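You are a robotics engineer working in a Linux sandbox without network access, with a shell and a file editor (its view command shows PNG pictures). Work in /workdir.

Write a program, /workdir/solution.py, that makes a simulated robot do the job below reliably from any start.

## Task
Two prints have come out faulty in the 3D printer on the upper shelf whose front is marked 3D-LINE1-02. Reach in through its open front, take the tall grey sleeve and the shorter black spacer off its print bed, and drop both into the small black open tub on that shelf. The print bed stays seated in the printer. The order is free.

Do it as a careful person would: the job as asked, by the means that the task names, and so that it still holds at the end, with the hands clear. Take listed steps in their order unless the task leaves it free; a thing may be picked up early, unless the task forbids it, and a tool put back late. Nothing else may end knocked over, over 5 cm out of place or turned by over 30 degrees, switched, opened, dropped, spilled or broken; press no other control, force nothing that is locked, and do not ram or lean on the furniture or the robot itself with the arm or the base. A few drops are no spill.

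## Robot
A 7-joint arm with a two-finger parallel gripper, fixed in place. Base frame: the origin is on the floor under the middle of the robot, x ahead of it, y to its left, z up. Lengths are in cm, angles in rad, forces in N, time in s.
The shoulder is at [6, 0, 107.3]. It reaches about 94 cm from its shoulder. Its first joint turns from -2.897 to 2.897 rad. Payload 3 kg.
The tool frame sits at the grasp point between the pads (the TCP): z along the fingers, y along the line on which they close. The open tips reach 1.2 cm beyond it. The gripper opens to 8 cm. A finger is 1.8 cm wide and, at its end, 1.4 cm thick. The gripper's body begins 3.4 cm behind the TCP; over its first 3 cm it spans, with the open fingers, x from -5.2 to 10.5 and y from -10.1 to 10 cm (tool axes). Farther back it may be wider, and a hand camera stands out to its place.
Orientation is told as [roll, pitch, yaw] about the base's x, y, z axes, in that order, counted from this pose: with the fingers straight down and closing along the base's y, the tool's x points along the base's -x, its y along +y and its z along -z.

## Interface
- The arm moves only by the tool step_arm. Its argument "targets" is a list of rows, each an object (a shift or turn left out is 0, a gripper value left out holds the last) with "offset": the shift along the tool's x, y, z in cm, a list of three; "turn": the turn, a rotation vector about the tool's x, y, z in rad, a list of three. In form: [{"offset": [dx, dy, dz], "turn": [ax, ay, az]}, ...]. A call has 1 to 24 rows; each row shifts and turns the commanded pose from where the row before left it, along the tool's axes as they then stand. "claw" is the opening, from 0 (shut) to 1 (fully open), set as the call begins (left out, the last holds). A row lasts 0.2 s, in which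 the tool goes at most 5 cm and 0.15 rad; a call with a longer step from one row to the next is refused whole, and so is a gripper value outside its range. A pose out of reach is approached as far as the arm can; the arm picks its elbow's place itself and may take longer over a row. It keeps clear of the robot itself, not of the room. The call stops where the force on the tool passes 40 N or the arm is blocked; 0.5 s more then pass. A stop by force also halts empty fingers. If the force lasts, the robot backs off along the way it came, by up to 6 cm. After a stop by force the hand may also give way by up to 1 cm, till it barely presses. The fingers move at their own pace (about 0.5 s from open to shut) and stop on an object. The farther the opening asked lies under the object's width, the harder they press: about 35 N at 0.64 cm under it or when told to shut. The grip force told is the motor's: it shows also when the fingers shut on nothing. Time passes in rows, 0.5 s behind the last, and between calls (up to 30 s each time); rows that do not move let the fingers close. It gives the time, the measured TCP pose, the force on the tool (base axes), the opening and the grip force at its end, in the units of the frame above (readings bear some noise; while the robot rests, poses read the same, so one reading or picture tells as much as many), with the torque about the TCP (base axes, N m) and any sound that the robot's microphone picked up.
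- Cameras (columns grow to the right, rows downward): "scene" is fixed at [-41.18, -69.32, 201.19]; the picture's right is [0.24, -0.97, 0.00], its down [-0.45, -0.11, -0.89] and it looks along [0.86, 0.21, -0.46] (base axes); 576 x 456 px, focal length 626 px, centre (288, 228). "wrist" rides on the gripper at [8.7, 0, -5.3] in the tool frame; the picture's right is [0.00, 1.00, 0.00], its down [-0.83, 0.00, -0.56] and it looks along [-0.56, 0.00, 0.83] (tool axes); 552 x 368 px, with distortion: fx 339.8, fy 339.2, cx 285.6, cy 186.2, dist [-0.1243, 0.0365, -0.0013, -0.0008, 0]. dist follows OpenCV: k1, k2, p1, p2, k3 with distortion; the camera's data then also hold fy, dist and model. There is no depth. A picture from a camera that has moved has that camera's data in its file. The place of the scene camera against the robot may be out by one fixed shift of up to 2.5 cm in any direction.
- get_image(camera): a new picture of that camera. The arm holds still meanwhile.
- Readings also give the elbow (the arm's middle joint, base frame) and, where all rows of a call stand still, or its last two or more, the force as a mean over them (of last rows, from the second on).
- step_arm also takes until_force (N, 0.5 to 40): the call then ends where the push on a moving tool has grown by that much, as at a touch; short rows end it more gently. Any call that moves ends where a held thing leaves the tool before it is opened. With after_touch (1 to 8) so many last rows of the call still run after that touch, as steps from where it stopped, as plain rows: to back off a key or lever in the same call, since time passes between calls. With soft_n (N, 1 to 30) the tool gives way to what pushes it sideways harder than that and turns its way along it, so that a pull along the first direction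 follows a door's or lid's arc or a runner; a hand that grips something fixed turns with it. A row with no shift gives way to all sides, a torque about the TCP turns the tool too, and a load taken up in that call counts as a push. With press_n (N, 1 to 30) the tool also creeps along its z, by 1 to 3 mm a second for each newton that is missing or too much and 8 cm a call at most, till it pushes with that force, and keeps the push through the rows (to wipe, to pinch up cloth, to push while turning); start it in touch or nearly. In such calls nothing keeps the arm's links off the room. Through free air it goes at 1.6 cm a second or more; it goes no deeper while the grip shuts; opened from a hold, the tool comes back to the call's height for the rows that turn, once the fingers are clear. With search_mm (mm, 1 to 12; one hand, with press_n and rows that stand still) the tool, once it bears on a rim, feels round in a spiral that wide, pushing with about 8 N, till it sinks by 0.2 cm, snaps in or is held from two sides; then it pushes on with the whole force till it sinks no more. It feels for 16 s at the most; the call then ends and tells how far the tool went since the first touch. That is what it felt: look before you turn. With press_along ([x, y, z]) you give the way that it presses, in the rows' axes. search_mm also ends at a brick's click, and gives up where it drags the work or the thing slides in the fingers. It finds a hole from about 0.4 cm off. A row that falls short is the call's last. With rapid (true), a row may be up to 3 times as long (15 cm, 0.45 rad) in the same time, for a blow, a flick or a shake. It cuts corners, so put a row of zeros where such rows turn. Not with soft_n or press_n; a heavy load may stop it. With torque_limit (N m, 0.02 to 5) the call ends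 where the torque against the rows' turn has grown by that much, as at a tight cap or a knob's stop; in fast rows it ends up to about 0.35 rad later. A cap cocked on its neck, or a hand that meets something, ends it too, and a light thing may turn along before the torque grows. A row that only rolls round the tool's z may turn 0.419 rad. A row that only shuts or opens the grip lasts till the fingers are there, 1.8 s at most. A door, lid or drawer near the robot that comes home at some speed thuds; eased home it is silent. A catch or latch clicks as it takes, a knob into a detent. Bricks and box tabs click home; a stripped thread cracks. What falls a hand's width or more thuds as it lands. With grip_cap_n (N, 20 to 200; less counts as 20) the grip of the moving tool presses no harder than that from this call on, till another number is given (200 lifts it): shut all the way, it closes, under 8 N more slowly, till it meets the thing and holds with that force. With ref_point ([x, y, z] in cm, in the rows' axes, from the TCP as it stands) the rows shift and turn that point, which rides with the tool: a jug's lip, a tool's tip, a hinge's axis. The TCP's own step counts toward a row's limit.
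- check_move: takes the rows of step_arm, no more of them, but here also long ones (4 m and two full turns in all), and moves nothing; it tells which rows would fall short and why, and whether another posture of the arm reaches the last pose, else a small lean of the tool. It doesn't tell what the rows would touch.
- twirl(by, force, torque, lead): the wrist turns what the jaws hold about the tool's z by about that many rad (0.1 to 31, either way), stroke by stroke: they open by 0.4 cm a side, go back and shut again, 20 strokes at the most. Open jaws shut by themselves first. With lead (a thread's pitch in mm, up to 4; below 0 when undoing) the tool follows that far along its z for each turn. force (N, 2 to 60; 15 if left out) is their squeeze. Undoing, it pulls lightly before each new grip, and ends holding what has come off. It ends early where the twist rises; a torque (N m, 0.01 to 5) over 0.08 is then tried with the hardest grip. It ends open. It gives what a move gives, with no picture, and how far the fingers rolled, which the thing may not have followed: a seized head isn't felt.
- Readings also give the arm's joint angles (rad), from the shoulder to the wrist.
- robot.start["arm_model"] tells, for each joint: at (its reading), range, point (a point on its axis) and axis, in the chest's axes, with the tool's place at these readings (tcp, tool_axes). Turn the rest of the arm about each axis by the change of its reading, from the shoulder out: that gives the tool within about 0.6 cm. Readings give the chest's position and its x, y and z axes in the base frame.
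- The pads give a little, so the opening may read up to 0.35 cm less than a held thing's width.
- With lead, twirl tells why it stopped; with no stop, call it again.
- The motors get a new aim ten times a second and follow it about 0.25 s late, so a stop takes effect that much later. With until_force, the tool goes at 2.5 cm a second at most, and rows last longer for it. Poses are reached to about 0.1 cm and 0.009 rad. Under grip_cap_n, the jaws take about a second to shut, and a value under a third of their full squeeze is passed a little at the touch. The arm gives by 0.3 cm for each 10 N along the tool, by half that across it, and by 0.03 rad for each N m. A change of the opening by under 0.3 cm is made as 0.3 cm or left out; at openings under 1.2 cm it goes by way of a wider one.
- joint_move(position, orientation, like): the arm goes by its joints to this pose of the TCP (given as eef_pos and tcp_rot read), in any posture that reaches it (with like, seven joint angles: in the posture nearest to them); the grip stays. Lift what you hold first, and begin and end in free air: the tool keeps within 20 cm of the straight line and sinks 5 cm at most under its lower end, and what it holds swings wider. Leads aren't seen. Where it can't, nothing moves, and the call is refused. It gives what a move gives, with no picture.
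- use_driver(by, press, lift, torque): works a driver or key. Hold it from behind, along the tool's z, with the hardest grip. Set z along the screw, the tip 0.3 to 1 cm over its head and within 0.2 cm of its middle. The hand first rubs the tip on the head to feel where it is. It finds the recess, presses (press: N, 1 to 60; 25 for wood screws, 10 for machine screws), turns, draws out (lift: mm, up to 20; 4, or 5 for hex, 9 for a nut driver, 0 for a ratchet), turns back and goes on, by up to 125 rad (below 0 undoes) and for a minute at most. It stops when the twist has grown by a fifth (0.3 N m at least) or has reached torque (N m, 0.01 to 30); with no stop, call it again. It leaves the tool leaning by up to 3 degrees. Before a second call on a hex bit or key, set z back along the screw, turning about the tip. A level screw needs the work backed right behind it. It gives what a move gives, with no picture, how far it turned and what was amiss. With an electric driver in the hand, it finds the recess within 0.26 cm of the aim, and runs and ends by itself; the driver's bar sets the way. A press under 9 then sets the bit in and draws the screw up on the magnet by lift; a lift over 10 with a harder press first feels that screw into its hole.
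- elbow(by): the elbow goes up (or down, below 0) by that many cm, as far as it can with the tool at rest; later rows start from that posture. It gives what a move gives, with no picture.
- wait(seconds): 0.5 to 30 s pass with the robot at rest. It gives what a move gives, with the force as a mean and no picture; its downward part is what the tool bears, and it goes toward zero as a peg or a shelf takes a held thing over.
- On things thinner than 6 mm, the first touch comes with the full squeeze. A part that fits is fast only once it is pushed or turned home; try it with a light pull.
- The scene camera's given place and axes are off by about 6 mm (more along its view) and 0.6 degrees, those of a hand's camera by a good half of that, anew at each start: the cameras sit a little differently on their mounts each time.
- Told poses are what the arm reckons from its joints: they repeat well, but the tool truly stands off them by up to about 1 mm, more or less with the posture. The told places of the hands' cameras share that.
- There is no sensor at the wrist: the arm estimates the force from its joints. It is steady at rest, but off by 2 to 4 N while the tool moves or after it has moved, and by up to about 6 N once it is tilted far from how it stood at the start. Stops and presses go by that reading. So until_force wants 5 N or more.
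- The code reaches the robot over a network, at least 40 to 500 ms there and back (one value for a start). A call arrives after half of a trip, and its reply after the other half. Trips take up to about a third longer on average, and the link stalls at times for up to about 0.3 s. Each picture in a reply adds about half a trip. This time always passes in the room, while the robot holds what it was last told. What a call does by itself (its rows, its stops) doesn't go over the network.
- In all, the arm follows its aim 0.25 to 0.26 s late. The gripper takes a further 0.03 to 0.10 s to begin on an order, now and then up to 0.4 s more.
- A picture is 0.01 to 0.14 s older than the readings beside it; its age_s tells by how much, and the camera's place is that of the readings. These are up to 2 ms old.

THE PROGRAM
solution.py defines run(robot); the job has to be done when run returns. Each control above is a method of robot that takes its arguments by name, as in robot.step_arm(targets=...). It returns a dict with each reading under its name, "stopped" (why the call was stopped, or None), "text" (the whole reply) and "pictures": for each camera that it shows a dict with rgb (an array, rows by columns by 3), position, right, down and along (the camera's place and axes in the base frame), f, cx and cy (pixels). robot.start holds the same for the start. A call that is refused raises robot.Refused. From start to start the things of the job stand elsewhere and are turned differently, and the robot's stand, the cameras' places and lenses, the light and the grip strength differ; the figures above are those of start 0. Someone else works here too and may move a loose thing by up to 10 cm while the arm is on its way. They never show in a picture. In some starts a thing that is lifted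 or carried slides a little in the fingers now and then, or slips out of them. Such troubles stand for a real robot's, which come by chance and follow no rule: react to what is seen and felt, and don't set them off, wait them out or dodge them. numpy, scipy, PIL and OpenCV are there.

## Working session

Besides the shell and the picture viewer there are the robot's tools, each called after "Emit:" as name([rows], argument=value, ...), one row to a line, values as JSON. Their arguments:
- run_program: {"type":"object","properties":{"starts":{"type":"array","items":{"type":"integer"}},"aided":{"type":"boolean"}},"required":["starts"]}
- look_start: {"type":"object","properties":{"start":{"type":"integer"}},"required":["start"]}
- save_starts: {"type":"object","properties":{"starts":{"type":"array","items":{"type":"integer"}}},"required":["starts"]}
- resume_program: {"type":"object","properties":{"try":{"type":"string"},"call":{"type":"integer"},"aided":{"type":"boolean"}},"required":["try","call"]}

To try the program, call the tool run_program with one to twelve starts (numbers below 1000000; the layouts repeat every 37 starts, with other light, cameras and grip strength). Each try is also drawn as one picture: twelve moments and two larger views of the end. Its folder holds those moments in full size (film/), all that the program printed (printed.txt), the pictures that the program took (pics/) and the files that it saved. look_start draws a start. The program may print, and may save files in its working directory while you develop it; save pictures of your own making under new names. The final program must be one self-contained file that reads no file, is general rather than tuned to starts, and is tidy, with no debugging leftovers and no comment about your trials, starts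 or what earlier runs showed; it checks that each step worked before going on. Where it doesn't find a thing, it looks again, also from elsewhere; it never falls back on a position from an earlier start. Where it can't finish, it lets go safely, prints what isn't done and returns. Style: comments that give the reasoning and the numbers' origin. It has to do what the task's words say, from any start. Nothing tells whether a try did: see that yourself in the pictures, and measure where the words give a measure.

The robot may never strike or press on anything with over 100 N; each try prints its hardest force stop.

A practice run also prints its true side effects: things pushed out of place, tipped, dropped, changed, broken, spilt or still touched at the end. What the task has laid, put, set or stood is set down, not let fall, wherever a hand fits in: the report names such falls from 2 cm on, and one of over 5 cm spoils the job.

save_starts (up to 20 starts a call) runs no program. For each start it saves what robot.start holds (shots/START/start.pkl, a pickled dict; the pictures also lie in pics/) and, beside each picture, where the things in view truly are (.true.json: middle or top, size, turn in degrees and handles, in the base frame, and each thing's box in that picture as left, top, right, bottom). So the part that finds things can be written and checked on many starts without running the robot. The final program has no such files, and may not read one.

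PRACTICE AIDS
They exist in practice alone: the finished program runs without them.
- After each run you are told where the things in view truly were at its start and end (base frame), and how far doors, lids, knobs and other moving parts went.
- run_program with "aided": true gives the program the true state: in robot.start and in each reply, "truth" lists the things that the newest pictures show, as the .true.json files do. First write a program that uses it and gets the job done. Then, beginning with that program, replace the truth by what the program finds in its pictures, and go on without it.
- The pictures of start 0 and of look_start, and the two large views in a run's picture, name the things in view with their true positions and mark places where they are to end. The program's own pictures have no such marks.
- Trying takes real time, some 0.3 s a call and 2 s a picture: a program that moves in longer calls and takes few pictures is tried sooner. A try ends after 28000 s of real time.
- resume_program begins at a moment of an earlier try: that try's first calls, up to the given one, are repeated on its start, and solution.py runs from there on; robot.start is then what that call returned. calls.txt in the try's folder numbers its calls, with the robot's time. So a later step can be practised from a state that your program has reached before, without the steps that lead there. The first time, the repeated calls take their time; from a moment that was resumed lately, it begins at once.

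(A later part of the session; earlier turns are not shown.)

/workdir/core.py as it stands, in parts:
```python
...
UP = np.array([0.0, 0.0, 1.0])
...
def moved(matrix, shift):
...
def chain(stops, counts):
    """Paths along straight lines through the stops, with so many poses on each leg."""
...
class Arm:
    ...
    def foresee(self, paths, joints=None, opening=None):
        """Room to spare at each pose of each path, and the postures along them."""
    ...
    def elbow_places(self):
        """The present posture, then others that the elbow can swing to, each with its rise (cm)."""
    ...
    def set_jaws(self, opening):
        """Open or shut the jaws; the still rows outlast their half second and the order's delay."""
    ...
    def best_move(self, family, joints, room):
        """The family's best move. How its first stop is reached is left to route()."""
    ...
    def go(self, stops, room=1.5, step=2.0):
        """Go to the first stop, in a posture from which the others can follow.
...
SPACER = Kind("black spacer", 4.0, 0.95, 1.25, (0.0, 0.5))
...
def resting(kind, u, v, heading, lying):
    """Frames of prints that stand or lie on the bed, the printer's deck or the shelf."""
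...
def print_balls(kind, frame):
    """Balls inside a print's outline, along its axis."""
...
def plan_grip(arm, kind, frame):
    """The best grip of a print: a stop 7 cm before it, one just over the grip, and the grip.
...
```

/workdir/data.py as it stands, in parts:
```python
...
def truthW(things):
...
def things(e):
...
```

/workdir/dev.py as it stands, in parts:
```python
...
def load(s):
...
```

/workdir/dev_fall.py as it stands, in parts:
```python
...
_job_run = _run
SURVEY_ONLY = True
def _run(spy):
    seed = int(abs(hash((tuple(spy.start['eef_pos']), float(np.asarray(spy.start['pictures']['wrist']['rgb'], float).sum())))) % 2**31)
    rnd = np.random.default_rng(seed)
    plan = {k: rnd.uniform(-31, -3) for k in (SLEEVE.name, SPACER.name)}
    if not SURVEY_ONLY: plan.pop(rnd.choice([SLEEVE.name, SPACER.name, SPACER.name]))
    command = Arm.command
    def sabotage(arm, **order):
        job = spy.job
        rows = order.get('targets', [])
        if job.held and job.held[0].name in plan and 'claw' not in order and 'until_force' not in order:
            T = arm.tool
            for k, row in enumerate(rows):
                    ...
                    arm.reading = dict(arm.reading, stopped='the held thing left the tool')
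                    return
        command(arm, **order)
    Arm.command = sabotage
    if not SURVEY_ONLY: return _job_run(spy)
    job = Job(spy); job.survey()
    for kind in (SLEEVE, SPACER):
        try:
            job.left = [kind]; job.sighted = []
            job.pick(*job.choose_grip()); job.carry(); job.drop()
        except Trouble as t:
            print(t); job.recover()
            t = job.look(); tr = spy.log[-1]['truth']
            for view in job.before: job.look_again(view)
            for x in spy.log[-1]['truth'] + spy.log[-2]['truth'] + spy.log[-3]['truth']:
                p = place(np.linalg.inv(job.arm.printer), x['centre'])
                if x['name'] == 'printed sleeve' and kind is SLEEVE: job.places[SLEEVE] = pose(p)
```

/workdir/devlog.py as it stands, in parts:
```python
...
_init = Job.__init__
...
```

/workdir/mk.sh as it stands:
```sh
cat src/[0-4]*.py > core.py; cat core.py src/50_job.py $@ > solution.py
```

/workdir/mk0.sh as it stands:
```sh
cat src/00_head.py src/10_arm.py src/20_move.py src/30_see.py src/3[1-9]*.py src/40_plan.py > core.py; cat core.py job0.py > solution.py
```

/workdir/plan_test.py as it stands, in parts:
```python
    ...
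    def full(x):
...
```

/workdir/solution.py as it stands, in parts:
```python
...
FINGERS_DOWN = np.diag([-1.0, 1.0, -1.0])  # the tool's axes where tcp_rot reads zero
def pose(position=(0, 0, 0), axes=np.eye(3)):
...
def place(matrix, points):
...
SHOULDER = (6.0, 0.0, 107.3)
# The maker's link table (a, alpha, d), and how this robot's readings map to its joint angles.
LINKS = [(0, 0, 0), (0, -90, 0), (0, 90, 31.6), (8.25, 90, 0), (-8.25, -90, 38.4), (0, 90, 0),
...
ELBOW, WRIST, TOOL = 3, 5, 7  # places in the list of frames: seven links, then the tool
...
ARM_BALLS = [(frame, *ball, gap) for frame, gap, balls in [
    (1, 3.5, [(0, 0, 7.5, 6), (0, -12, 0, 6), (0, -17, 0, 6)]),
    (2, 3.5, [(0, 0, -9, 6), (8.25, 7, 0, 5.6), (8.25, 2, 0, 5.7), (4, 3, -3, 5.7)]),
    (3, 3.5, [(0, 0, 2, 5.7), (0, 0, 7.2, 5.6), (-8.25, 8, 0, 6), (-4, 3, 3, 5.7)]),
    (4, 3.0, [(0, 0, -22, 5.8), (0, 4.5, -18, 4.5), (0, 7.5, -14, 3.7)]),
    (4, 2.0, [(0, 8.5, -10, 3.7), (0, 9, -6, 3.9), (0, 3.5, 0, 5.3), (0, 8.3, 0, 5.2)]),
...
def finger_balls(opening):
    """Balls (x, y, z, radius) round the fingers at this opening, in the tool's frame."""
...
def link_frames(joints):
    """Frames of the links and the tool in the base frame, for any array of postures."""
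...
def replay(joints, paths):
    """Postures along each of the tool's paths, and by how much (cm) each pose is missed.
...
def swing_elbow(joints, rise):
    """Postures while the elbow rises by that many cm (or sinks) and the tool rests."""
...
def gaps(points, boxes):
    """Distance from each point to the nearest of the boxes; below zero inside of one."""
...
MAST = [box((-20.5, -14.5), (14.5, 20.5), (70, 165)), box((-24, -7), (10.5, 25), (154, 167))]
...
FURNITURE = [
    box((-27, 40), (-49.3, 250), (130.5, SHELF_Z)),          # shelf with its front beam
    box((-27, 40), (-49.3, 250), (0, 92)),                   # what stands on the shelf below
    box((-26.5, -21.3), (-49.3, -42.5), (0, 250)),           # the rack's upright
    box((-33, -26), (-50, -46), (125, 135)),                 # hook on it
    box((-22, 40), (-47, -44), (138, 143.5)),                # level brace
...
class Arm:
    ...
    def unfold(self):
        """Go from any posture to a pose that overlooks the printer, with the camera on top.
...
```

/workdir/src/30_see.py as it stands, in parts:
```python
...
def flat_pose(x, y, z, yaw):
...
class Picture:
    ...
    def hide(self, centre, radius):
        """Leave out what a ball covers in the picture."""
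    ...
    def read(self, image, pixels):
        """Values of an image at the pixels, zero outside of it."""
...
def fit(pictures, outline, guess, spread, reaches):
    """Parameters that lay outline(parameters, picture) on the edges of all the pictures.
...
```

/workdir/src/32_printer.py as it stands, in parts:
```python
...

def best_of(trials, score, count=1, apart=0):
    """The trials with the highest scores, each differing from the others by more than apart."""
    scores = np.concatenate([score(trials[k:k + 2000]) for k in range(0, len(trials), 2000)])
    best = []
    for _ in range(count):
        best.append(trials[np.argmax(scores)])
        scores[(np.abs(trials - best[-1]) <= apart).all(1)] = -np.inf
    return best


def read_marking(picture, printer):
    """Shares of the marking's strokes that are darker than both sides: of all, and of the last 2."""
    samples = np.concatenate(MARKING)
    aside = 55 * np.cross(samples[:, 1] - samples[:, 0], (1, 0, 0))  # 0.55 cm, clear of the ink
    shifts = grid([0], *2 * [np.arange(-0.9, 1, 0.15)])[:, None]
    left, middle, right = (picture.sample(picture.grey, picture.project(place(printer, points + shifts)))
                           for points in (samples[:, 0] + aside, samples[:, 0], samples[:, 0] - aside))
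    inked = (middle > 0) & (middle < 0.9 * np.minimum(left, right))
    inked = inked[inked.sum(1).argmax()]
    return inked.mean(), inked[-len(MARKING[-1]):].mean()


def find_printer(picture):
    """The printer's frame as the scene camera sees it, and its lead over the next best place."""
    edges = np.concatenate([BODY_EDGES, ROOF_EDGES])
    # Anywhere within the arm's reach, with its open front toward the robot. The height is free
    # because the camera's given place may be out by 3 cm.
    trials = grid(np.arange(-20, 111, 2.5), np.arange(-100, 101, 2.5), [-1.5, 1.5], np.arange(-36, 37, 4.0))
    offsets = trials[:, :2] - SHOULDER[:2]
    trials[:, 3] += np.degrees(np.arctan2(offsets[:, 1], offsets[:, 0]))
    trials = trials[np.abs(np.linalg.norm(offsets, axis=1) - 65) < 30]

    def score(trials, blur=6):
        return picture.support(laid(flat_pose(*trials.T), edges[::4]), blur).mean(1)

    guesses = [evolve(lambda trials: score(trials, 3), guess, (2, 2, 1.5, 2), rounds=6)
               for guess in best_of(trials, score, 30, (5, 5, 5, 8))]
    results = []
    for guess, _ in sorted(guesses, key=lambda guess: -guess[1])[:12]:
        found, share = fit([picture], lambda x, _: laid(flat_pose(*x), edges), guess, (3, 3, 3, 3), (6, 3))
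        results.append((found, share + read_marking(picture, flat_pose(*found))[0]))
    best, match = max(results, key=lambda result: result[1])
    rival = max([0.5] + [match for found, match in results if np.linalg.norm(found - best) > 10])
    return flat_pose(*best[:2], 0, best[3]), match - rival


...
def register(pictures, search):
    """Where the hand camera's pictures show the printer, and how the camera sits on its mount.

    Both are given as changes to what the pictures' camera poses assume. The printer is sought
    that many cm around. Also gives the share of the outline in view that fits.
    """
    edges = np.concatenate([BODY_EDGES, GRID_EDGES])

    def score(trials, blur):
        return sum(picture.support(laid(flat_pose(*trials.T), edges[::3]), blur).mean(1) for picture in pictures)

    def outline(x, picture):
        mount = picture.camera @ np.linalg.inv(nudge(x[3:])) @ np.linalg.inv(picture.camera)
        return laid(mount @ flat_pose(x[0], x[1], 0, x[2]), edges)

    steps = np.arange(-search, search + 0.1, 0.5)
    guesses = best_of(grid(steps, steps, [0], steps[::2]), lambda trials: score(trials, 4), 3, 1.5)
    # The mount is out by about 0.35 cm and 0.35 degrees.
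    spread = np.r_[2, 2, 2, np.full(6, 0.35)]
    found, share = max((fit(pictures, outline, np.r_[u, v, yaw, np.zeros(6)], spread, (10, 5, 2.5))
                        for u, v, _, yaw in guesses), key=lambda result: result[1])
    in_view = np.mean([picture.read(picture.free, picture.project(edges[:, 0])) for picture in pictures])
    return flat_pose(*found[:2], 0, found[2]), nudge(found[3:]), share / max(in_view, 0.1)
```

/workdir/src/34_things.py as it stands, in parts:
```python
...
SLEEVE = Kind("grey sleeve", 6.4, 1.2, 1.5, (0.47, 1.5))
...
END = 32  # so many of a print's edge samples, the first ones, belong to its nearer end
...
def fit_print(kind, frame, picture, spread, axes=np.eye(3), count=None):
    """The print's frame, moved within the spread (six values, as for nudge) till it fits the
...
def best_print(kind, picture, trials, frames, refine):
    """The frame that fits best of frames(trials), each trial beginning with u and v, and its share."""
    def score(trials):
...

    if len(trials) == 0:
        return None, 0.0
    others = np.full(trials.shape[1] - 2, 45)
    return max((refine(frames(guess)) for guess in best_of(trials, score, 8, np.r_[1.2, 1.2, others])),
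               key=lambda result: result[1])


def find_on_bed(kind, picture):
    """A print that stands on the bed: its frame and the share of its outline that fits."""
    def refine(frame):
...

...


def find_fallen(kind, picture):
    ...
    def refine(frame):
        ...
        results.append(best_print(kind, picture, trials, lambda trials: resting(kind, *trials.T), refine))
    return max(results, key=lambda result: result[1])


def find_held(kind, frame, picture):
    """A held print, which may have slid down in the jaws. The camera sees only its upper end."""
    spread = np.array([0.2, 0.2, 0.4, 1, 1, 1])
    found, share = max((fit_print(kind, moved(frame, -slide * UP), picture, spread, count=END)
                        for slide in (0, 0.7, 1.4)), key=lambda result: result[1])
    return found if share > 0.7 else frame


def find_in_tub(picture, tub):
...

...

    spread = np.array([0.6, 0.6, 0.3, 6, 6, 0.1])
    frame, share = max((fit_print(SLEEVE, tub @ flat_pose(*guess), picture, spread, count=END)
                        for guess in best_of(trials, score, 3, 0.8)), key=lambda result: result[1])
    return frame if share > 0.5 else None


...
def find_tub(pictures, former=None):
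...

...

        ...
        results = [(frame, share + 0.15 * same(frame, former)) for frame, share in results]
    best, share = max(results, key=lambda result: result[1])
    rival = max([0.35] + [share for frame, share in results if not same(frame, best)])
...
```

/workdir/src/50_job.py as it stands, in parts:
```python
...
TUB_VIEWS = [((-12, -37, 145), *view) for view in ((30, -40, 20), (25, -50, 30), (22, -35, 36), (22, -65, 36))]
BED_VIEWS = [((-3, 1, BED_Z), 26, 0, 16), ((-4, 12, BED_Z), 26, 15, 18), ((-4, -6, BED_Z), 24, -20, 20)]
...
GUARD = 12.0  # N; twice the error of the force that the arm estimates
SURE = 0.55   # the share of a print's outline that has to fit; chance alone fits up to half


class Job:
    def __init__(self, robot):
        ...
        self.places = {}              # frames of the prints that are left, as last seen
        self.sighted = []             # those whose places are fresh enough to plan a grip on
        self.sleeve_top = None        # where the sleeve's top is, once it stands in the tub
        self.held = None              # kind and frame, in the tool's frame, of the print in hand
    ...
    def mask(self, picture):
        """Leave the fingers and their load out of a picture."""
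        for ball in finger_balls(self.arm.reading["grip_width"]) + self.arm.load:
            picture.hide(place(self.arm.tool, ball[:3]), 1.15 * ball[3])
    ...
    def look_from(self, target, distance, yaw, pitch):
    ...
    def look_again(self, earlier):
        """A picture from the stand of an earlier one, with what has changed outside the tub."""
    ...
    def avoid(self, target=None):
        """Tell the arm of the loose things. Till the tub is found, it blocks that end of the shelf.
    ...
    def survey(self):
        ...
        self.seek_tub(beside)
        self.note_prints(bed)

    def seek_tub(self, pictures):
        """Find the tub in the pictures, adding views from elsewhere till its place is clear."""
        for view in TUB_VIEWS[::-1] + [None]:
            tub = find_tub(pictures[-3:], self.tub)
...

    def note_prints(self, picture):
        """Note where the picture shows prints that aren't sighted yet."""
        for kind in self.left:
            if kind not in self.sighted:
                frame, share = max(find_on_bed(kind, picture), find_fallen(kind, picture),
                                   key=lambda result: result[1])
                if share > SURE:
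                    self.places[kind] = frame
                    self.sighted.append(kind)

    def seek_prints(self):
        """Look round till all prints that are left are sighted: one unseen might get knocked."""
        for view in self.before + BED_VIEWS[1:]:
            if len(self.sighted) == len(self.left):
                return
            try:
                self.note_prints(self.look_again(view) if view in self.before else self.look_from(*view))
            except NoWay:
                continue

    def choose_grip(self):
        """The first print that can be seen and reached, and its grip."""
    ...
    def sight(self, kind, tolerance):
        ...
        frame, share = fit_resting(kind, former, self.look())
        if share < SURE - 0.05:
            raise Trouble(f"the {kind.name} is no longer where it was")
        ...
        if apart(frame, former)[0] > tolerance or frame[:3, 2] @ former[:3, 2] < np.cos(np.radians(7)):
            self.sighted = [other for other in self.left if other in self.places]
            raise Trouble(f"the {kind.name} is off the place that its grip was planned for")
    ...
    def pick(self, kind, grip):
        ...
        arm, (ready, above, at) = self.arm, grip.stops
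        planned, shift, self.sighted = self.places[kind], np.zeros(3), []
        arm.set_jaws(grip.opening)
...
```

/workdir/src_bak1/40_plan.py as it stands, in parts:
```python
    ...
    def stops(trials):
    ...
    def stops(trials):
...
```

View /workdir/view/s.png

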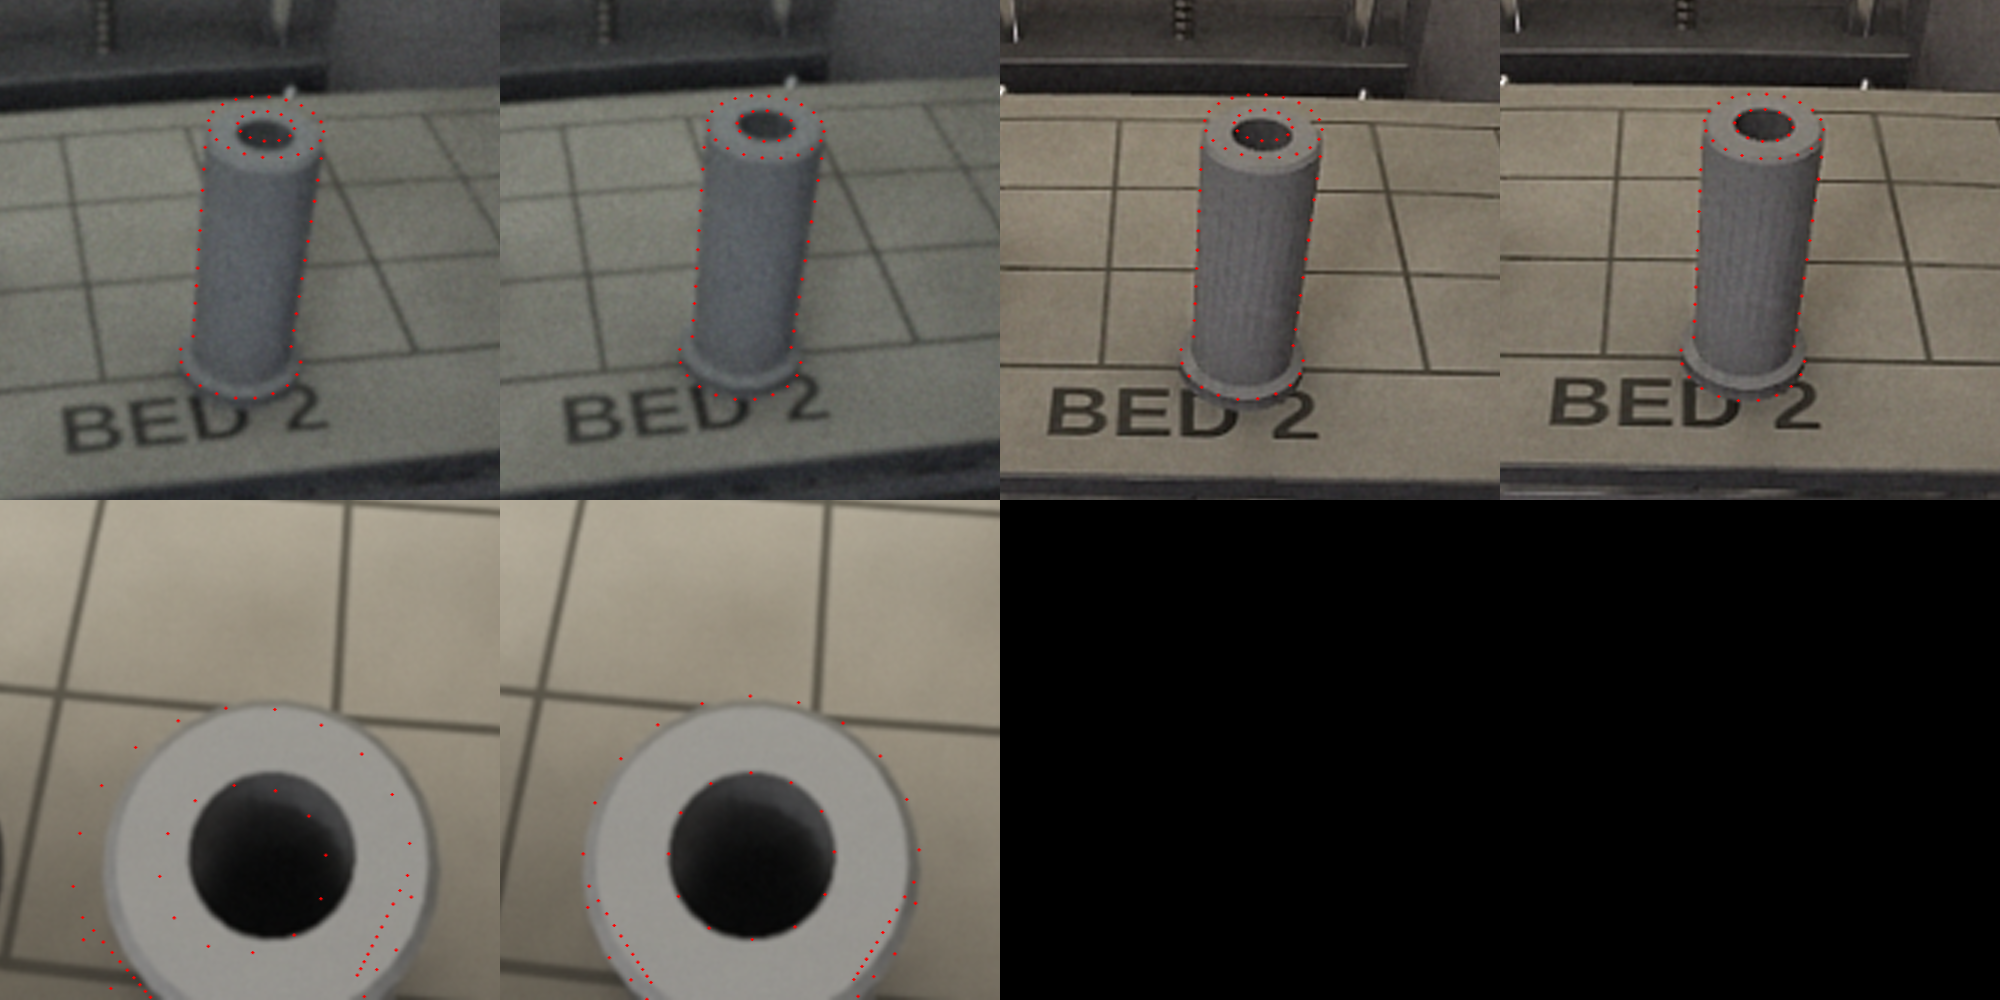

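```bash
cd /workdir && python - <<'E'
s=open('src/34_things.py').read()
old=s[s.index('    others = np.full(trials.shape[1] - 2, 45)'):s.index('def find_on_bed(')]
new='''    guesses = best_of(trials, score, 8, np.r_[1.2, 1.2, np.full(trials.shape[1] - 2, 45)])
    best = best_fit(refine(frames(guess)) for guess in guesses)
    # A line behind the print can hold its outline a little too deep, or one before it too near.
    return best_fit([best, *(refine(moved(best[0], (shift, 0, 0))) for shift in (-0.45, 0.45))])


'''
s=s.replace(old,new)
s=s.replace('''    return max(results, key=lambda result: result[1])


def find_held''','''    return best_fit(results)


def find_held''')
s=s.replace('''    found, share = max((fit_print(kind, moved(frame, -slide * UP), picture, spread, count=END)
                        for slide in (0, 0.7, 1.4)), key=lambda result: result[1])''','''    found, share = best_fit(fit_print(kind, moved(frame, -slide * UP), picture, spread, count=END)
                            for slide in (0, 0.7, 1.4))''')
s=s.replace('''    frame, share = max((fit_print(SLEEVE, tub @ flat_pose(*guess), picture, spread, count=END)
                        for guess in best_of(trials, score, 3, 0.8)), key=lambda result: result[1])''','''    frame, share = best_fit(fit_print(SLEEVE, tub @ flat_pose(*guess), picture, spread, count=END)
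                            for guess in best_of(trials, score, 3, 0.8))''')
s=s.replace("    best, share = max(results, key=lambda result: result[1])","    best, share = best_fit(results)")
open('src/34_things.py','w').write(s)
s=open('src/32_printer.py').read()
s=s.replace("    best, match = max(results, key=lambda result: result[1])","    best, match = best_fit(results)")
s=s.replace('''    found, share = max((fit(pictures, outline, np.r_[u, v, yaw, np.zeros(6)], spread, (10, 5, 2.5))
                        for u, v, _, yaw in guesses), key=lambda result: result[1])''','''    found, share = best_fit(fit(pictures, outline, np.r_[u, v, yaw, np.zeros(6)], spread, (10, 5, 2.5))
                            for u, v, _, yaw in guesses)''')
a=s.index('def best_of(');b=s.index('def read_marking(')
bo=s[a:b];s=s[:a]+s[b:]
open('src/32_printer.py','w').write(s)
s=open('src/30_see.py').read()
s+='''

def best_fit(results):
    """Of several pairs (what was found, the share that fits), the one that fits best."""
    return max(results, key=lambda result: result[1])


'''+bo.rstrip()+'\n'
open('src/30_see.py','w').write(s)

s=open('src/50_job.py').read()
s=s.replace('''SURE = 0.55   # the share of a print's outline that has to fit; chance alone fits up to half
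''','''# Chance alone fits up to half of a print's outline; from 0.7 on no other view is needed.
LIKELY, SURE = 0.57, 0.7
''')
s=s.replace("self.sighted = []             # those whose places are fresh enough to plan a grip on","self.sighted = {}             # how well they fit, if that is fresh enough to plan a grip on")
a=s.index('    def note_prints(self');b=s.index('    def choose_grip(self')
s=s[:a]+'''    def note_prints(self, picture):
        """Note where the picture shows prints better than those before it did."""
        finders = [find_on_bed] if picture.compared is None else [find_on_bed, find_fallen]
        for kind in self.left:
            for find in finders:
                if self.sighted.get(kind, 0) < SURE:
                    frame, share = find(kind, picture)
                    if share > self.sighted.get(kind, LIKELY):
                        self.places[kind], self.sighted[kind] = frame, share

    def seek_prints(self):
        """Look round till all prints that are left are sighted: one unseen might get knocked."""
        for view in self.before + BED_VIEWS[1:]:
            if all(self.sighted.get(kind, 0) >= SURE for kind in self.left):
                return
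            try:
                self.note_prints(self.look_again(view) if view in self.before else self.look_from(*view))
            except NoWay:
                continue

'''+s[b:]
s=s.replace("        self.sighted = []\n        raise trouble","        self.sighted = {}\n        raise trouble")
s=s.replace("if share < SURE - 0.05:","if share < 0.5:")
s=s.replace("self.sighted = [other for other in self.left if other in self.places]","self.sighted = dict.fromkeys(self.places, SURE)")
s=s.replace("self.places[kind], np.zeros(3), []","self.places[kind], np.zeros(3), {}")
s=s.replace('''        if share > SURE:
            self.places[kind], self.sighted = frame, [kind]''','''        if share > LIKELY:
            self.places[kind], self.sighted = frame, {kind: share}''')
s=s.replace('''        self.note_prints(bed)
''','''        self.note_prints(bed)
        for kind, frame in self.places.items():  # what the prints hide can't be compared later
            for ball in print_balls(kind, frame):
                bed.hide(np.array(ball[:3]), 1.25 * ball[3])
''')
open('src/50_job.py','w').write(s)
E
sed -i 's/job.sighted = \[\]/job.sighted = {}/' dev_fall.py; sh mk.sh devlog.py; OMP_NUM_THREADS=1 python t47.py 018 019 020 | cut -c1-110
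```

```text
018_start45 sleeve 0.73 err 0.02 (true 0.73 True) spacer 0.85 err 0.02 (true 0.85 True) sights l0.82 l0.82 l0.
018_start64 sleeve 0.76 err 0.11 (true 0.80 True) spacer 0.87 err 0.12 (true 0.87 True) sights l0.80 l0.83 l0.
018_start67 sleeve 0.77 err 0.07 (true 0.77 True) spacer 0.87 err 0.08 (true 0.87 True) sights l0.77 l0.91 l0.
018_start68 sleeve 0.73 err 0.11 (true 0.73 True) spacer 0.87 err 0.10 (true 0.87 True) sights l0.78 l0.87 l0.
018_start73 sleeve 0.80 err 0.17 (true 0.80 True) spacer 0.85 err 0.11 (true 0.85 True) sights l0.88 l0.90 l0.
018_start74 sleeve 0.80 err 0.15 (true 0.80 True) spacer 0.84 err 0.11 (true 0.84 True) sights l0.86 l0.84 l0.
019_start46 sleeve 0.77 err 0.17 (true 0.78 True) spacer 0.87 err 0.15 (true 0.87 True) sights l0.82 l0.97 l0.
019_start53 sleeve 0.72 err 0.32 (true 0.70 True) spacer 0.87 err 0.33 (true 0.85 True) sights l0.84 l0.85 l0.
019_start77 sleeve 0.80 err 0.18 (true 0.80 True) spacer 0.84 err 0.21 (true 0.84 True) sights l0.83 l0.89 l0.
019_start78 sleeve 0.77 err 0.18 (true 0.77 True) spacer 0.89 err 0.14 (true 0.89 True) sights l0.84 l0.93 l0.
019_start79 sleeve 0.76 err 0.18 (true 0.76 True) spacer 0.84 err 0.16 (true 0.84 True) sights l0.86 l0.92 l0.
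019_start80 sleeve 0.83 err 0.22 (true 0.80 True) spacer 0.87 err 0.17 (true 0.86 True) sights l0.87 l0.84 l0.
019_start81 sleeve 0.67 err 0.05 (true 0.67 True) spacer 0.84 err 0.08 (true 0.82 True) sights l0.71 l0.85 l0.
019_start82 sleeve 0.75 err 0.15 (true 0.74 True) spacer 0.85 err 0.14 (true 0.84 True) sights l0.77 l0.85 l0.
019_start83 sleeve 0.77 err 0.14 (true 0.75 True) spacer 0.84 err 0.09 (true 0.82 True) sights l0.85 l0.88 l0.
019_start84 sleeve 0.79 err 0.08 (true 0.76 True) spacer 0.85 err 0.16 (true 0.80 True) sights l0.77 l0.88 l0.
019_start87 sleeve 0.75 err 0.26 (true 0.76 True) spacer 0.85 err 0.20 (true 0.84 True) sights l0.78 l0.94 l0.
019_start97 sleeve 0.81 err 0.21 (true 0.80 True) spacer 0.82 err 0.21 (true 0.78 True) sights l0.83 l0.87 l0.
020_start38 sleeve 0.75 err 0.22 (true 0.71 True) spacer 0.84 err 0.20 (true 0.84 True) sights l0.80 l0.89 l0.
020_start39 sleeve 0.76 err 0.21 (true 0.76 True) spacer 0.88 err 0.12 (true 0.88 True) sights l0.90 l0.91 l1.
020_start40 sleeve 0.72 err 0.14 (true 0.72 True) spacer 0.85 err 0.13 (true 0.85 True) sights l0.79 l0.82 l0.
020_start41 sleeve 0.76 err 0.16 (true 0.76 True) spacer 0.85 err 0.16 (true 0.85 True) sights l0.85 l0.86 l0.
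020_start42 sleeve 0.76 err 0.07 (true 0.76 True) spacer 0.84 err 0.06 (true 0.80 True) sights l0.85 l0.92 l1.
020_start43 sleeve 0.78 err 0.12 (true 0.75 True) spacer 0.82 err 0.06 (true 0.80 True) sights l0.77 l0.86 l0.
020_start44 sleeve 0.79 err 0.17 (true 0.76 True) spacer 0.85 err 0.14 (true 0.85 True) sights l0.84 l0.85 l0.
020_start47 sleeve 0.78 err 0.13 (true 0.77 True) spacer 0.84 err 0.16 (true 0.84 True) sights l0.85 l0.93 l0.
020_start48 sleeve 0.75 err 0.16 (true 0.75 True) spacer 0.85 err 0.16 (true 0.85 True) sights l0.83 l0.86 l0.
020_start49 sleeve 0.76 err 0.18 (true 0.75 True) spacer 0.84 err 0.16 (true 0.82 True) sights l0.82 l0.91 l1.
020_start50 sleeve 0.82 err 0.08 (true 0.80 True) spacer 0.84 err 0.08 (true 0.82 True) sights l0.82 l0.87 l0.
020_start51 sleeve 0.79 err 0.20 (true 0.81 True) spacer 0.87 err 0.19 (true 0.85 True) sights l0.80 l0.90 l0.
```

```bash
cd /workdir && sed -i 's/LIKELY, SURE = 0.57, 0.7$/LIKELY, SURE = 0.57, 0.66/; s/from 0.7 on no other view/from two thirds on no other view/' src/50_job.py && sh mk.sh devlog.py && cat > dry.py <<'E'
"""kinematic stand-in for the robot, with the true places instead of pictures"""
from data import *
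import solution as S, time, sys
from multiprocessing import Pool
np.set_printoptions(suppress=True,precision=2,linewidth=200)
class Fake:
    class Refused(Exception):pass
    def __init__(s,start): s.start=start;s.q=np.array(start['joint angles'],float);s.w=8;s.trace=[]
    def read(s):
        T=link_frames(s.q)[TOOL]
        return {'joint angles':s.q.copy(),'eef_pos':T[:3,3],'tcp_rot':Rotation.from_matrix(T[:3,:3]@FINGERS_DOWN).as_euler('xyz'),'stopped':None,'grip_width':s.w}
    def step_arm(s,targets,claw=None,until_force=None):
        T=link_frames(s.q)[TOOL];P=[]
        for r in targets:
            T=T@pose(r.get('offset',(0,0,0)),Rotation.from_rotvec(r.get('turn',(0,0,0))).as_matrix());P.append(T)
        po,mi=replay(s.q,np.array(P)[None]);s.q=po[0,-1];s.trace+=list(po[0])
        if claw is not None: s.w=max(claw*8,getattr(s,'width',0))
        return s.read()
    def elbow(s,by):
        sw=swing_elbow(s.q,by);s.q=sw[-1];s.trace+=list(sw);s.elbows=getattr(s,'elbows',0)+1;return s.read()
    def wait(s,seconds):return s.read()
def begin(lay,cache={}):
    """a job that stands at the bed view after the survey"""
    f=f'dry_{lay}.pkl'
    d,t=dev.load(lay);W=truthW(t);r=Fake(d);r.start=dict(d,**r.read());job=S.Job.__new__(S.Job);S._init(job,r);job.arm.printer=W
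    job.look=lambda masked=True:None
    tub=pickle.load(open('tubs.pkl','rb'))[lay]
    if os.path.exists('dryq/'+f): r.q=pickle.load(open('dryq/'+f,'rb'));job.arm.reading=r.read()
    else:
        job.avoid();job.arm.unfold()
        for v in (S.SHELF_VIEW,*S.TUB_VIEWS[:2],S.DECK_VIEW,S.BED_VIEWS[0]): job.look_from(*v)
        os.makedirs('dryq',exist_ok=True);pickle.dump(r.q,open('dryq/'+f,'wb'))
    job.tub=tub;return job,r
def explain(arm,post,opening=None):
    jaws=finger_balls(opening or arm.opening)+arm.load;balls=np.array(ARM_BALLS+[(TOOL,*b,.1) for b in jaws]);frames=link_frames(post);out=[]
    for b in balls:
        c=place(frames[int(b[0])],b[1:4]);cp=place(np.linalg.inv(arm.printer),c)
        for j,bx in enumerate(FURNITURE+arm.things): out.append((float(gaps(cp[None],[bx])[0]-b[4]-arm.care*b[5]),tuple(b[:4]),j))
        out.append((float(gaps(c[None],MAST)[0]-b[4]-b[5]),tuple(b[:4]),'mast'))
    ts=np.minimum(post-arm.limits[:,0],arm.limits[:,1]-post);out.append((25*(ts.min()-.04),'joint',int(ts.argmin())))
    out.sort(key=lambda x:x[0]);return [(round(float(a),2),tuple(float(x) for x in b) if b!='joint' else b,c) for a,b,c in out[:4]]
E
python - <<'E'
from data import *
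T={}
for f in sorted(glob.glob('runs/01[1-9]_*/log.pkl')+glob.glob('runs/020_*/log.pkl')):
    s=int(f.split('start')[1].split('/')[0])%37
    if s in T: continue
    try:
        L=pickle.load(open(f,'rb'))
    except Exception: continue
    W=truthW(dev.load(s)[1])
    for e in L:
        if e.get('truth'):
            K=things(dict(e,W=W))
            if 'tub' in K: T[s]=flat_pose(*K['tub'][0][:2],0,K['tub'][1]);break
for s in range(37):
    t=dev.load(s)[1];W=truthW(t)
    K=things(dict(truth=t,W=W))
    if 'tub' in K: T[s]=flat_pose(*K['tub'][0][:2],0,K['tub'][1])
    sh=place(np.linalg.inv(W),SHOULDER)
    print(s,sh[:2].round(1),round(np.hypot(*sh[:2]),1),T[s][:2,3].round(1) if s in T else None)
pickle.dump(T,open('tubs.pkl','wb'))
E
```

```text
0 [-72.2   7.8] 72.7 [ -7.7 -39.5]
1 [-62.3  -2.2] 62.3 [ -7.8 -37.3]
2 [-67.2  -7.1] 67.6 [ -8.5 -38.7]
3 [-77.3  -0.6] 77.3 [-16.4 -35.8]
4 [-45.5  18.6] 49.2 [-16.  -38.9]
5 [-55.5 -11.4] 56.7 [ -7.5 -38.9]
6 [-60.5   3.6] 60.6 [ -9.5 -36.5]
7 [-62.2  17.8] 64.7 [-14.3 -38.4]
8 [-45.5   8.6] 46.3 [-12.7 -38.5]
9 [-72.2   7.8] 72.7 [-12.7 -36.6]
10 [-57.3  -5.6] 57.5 [-12.7 -38. ]
11 [-62.2   9.3] 62.9 [-13.6 -39.4]
12 [-65.5 -11.4] 66.5 [-10.6 -35.9]
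13 [-77.2  -5.6] 77.4 [ -9.4 -35.6]
14 [-70.5   3.6] 70.6 [ -9.1 -37.8]
15 [-55.5  -1.4] 55.5 [ -8.8 -37.6]
16 [-62.2  17.8] 64.7 [-11.8 -37.8]
17 [-67.3  -5.6] 67.5 [-12.3 -37.9]
18 [-47.2  -5.6] 47.5 [-14.8 -36.9]
19 [-45.5 -21.4] 50.3 [ -9.7 -36.3]
20 [-65.5   3.6] 65.6 [-15.4 -37.5]
21 [-52.2 -10.7] 53.3 [-12.6 -38. ]
22 [-47.3  14.4] 49.4 [ -6.8 -38.7]
23 [-75.5   3.6] 75.6 [-11.8 -35.4]
24 [-65.5   8.6] 66.1 [-11.5 -36.3]
25 [-70.5   3.6] 70.6 [-15.3 -38.4]
26 [-67.2  -7.1] 67.6 [ -8.3 -36.8]
27 [-60.5   3.6] 60.6 [-12.7 -38.8]
28 [-62.2  17.8] 64.7 [-13.5 -39.5]
29 [-72.2  -0.7] 72.2 [-15.2 -36.5]
30 [-55.5   8.6] 56.2 [-12.5 -38.1]
31 [-45.5  18.6] 49.2 [-16.4 -38.8]
32 [-67.2 -17.2] 69.4 [ -9.7 -39.1]
33 [-50.5  13.6] 52.3 [-12.5 -36.6]
34 [-70.5   3.6] 70.6 [-10.7 -38.6]
35 [-62.2  17.8] 64.7 [-14.3 -38.9]
36 [-55.5  -1.4] 55.5 [ -8.9 -38.1]
```

```bash
cd /workdir && cat > t50.py <<'E'
from dry import *
def f(lay):
    try: job,r=begin(lay)
    except S.Trouble as t: return f'{lay} survey {t}'
    q=r.q.copy();out=f'{lay} {q}';job.left=[S.SPACER]
    for v in (1,7.6,13):
        out+=f' v{v}:'
        for u in (1,3,5):
            if np.hypot(u+5,v-7.6)>10.3: continue
            r.q=q.copy();job.arm.reading=r.read();job.arm.opening=8;job.places={S.SPACER:resting(SPACER,u,v,0,0)};job.avoid(S.SPACER)
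            try:
                g=S.plan_grip(job.arm,S.SPACER,job.places[S.SPACER]);care=job.arm.care;job.arm.set_jaws(g.opening);r.elbows=0;job.arm.go(g.stops)
                out+=f" {'ok' if care==1 else 'tight'}{'E'*r.elbows}"
            except S.Trouble as t: out+=' NO' if 'grip' in str(t) else ' NOGO'
    return out
if __name__=='__main__':
    for o in Pool(2).imap(f,[int(x) for x in sys.argv[1:]] or range(37)):print(o,flush=True)
E
OMP_NUM_THREADS=1 timeout 575 python t50.py 3 13 23 0 29 14 32 2 19 4 8 22
```

```text
3 [ 1.02 -0.31 -0.17  1.73 -0.2   0.42 -2.99] v1: ok v7.6: ok NO NO v13: ok NO
13 [ 1.09 -0.3  -0.17  1.72 -0.29  0.44 -2.89] v1: ok v7.6: ok NO NO v13: tight NO
23 [ 0.76 -0.45 -0.6   1.75 -0.62  0.51 -2.76] v1: ok v7.6: ok ok NO v13: ok ok
0 [ 0.09 -0.62 -0.65  1.8  -0.84  0.6  -2.67] v1: ok v7.6: ok ok ok v13: ok ok
29 [ 1.1  -0.46 -0.21  1.86 -0.33  0.46 -2.9 ] v1: ok v7.6: ok ok ok v13: ok ok
14 [ 0.74 -0.61 -0.52  1.86 -0.75  0.58 -2.68] v1: ok v7.6: ok ok ok v13: ok ok
32 [ 0.39 -0.61 -0.49  1.83 -1.08  0.79 -2.35] v1: ok v7.6: ok ok ok v13: ok ok
2 [ 0.61 -0.86 -0.58  1.86 -1.33  1.   -2.34] v1: ok v7.6: ok ok ok v13: ok ok
19 [ 1.01 -0.79  0.07  1.94 -1.    1.26 -2.16] v1: ok v7.6: ok ok tight v13: ok ok
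4 [ 0.12 -1.14 -0.26  2.18 -0.36  0.79 -3.06] v1: ok v7.6: ok ok ok v13: ok ok
8 [ 1.06 -1.31 -0.18  2.12 -1.16  1.34 -2.48] v1: ok v7.6: ok ok okE v13: ok ok
22 [ 0.53 -1.07 -0.09  2.19  0.18  0.74 -3.39] v1: ok v7.6: ok ok ok v13: ok ok
```

```bash
cd /workdir && cat > t51.py <<'E'
from dry import *
lay,u,v=int(sys.argv[1]),float(sys.argv[2]),float(sys.argv[3])
job,r=begin(lay);arm=job.arm;print(arm.limits.T)
job.left=[S.SPACER];job.places={S.SPACER:resting(SPACER,u,v,0,0)};job.avoid(S.SPACER)
def choose(families,room,purpose):
    for arm.care in (1,.4,0):
        for rise,j in arm.elbow_places():
            for fam in families:
                m=arm.best_move(fam,j,room);sl,po=arm.foresee(chain([arm.tool,*m.stops],[5,3,3])[None],j,fam.opening);k=4+sl[0,4:].argmin()
                print(arm.care,round(rise,1),fam.opening,round(m.least,2),m.stops[2][:3,3],ypr(m.stops[2]),po[0,k],k,explain(arm,po[0,k],fam.opening)[:3])
arm.choose=choose
S.plan_grip(arm,S.SPACER,job.places[S.SPACER])
E
OMP_NUM_THREADS=1 python t51.py 3 3 7.6
```

```text
[[-2.86 -1.73 -2.86  0.6  -2.86  0.15 -3.65]
 [ 2.86  1.73  2.86  3.04  2.86  3.12  2.08]]
1 0 5.5 -1.07 [  2.34   7.53 151.15] [ 6.18 18.91  0.  ] [ 0.99  0.56 -0.2   0.71  0.17  0.65 -3.21] 10 [(-1.07, (7.0, -3.2, 0.0, -5.4), 13), (-0.95, (5.0, 0.0, 0.0, 1.5), 10), (-0.95, (4.0, 0.0, 3.5, 0.0), 10)]
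1 0 3.5 -1.07 [  2.34   7.53 151.15] [ 6.18 18.91  0.  ] [ 0.99  0.56 -0.2   0.71  0.17  0.65 -3.21] 10 [(-1.07, (7.0, -3.2, 0.0, -5.4), 13), (-0.95, (5.0, 0.0, 0.0, 1.5), 10), (-0.95, (4.0, 0.0, 3.5, 0.0), 10)]
0.4 0 5.5 -0.56 [  2.41   7.57 151.78] [ 2.92 16.17 -0.  ] [ 0.97  0.55 -0.15  0.73  0.03  0.58 -3.09] 10 [(-0.56, (7.0, -3.2, 0.0, -5.4), 13), (-0.56, (4.0, 0.0, 3.5, 0.0), 10), (-0.42, (4.0, 0.0, 8.3, 0.0), 10)]
0.4 0 3.5 -0.56 [  2.41   7.57 151.78] [ 2.92 16.17 -0.  ] [ 0.97  0.55 -0.15  0.73  0.03  0.58 -3.09] 10 [(-0.56, (7.0, -3.2, 0.0, -5.4), 13), (-0.56, (4.0, 0.0, 3.5, 0.0), 10), (-0.42, (4.0, 0.0, 8.3, 0.0), 10)]
0 0 5.5 -0.06 [  2.33   7.53 152.44] [ 5.77 14.04 -0.  ] [ 0.99  0.54 -0.19  0.75  0.16  0.53 -3.2 ] 10 [(-0.06, (5.0, 0.0, 0.0, 1.5), 10), (-0.01, (7.0, -3.2, 0.0, -5.4), 13), (0.42, (4.0, 0.0, 3.5, 0.0), 10)]
0 0 3.5 -0.06 [  2.33   7.53 152.44] [ 5.77 14.04 -0.  ] [ 0.99  0.54 -0.19  0.75  0.16  0.53 -3.2 ] 10 [(-0.06, (5.0, 0.0, 0.0, 1.5), 10), (-0.01, (7.0, -3.2, 0.0, -5.4), 13), (0.42, (4.0, 0.0, 3.5, 0.0), 10)]
```

```bash
cd /workdir && sed -i 's/^SURVEY_ONLY = True/SURVEY_ONLY = False/; s/rnd.uniform(-31, -3)/rnd.uniform(-31, -18)/' dev_fall.py && sh mk.sh devlog.py dev_fall.py
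```

```text
(no output)
```

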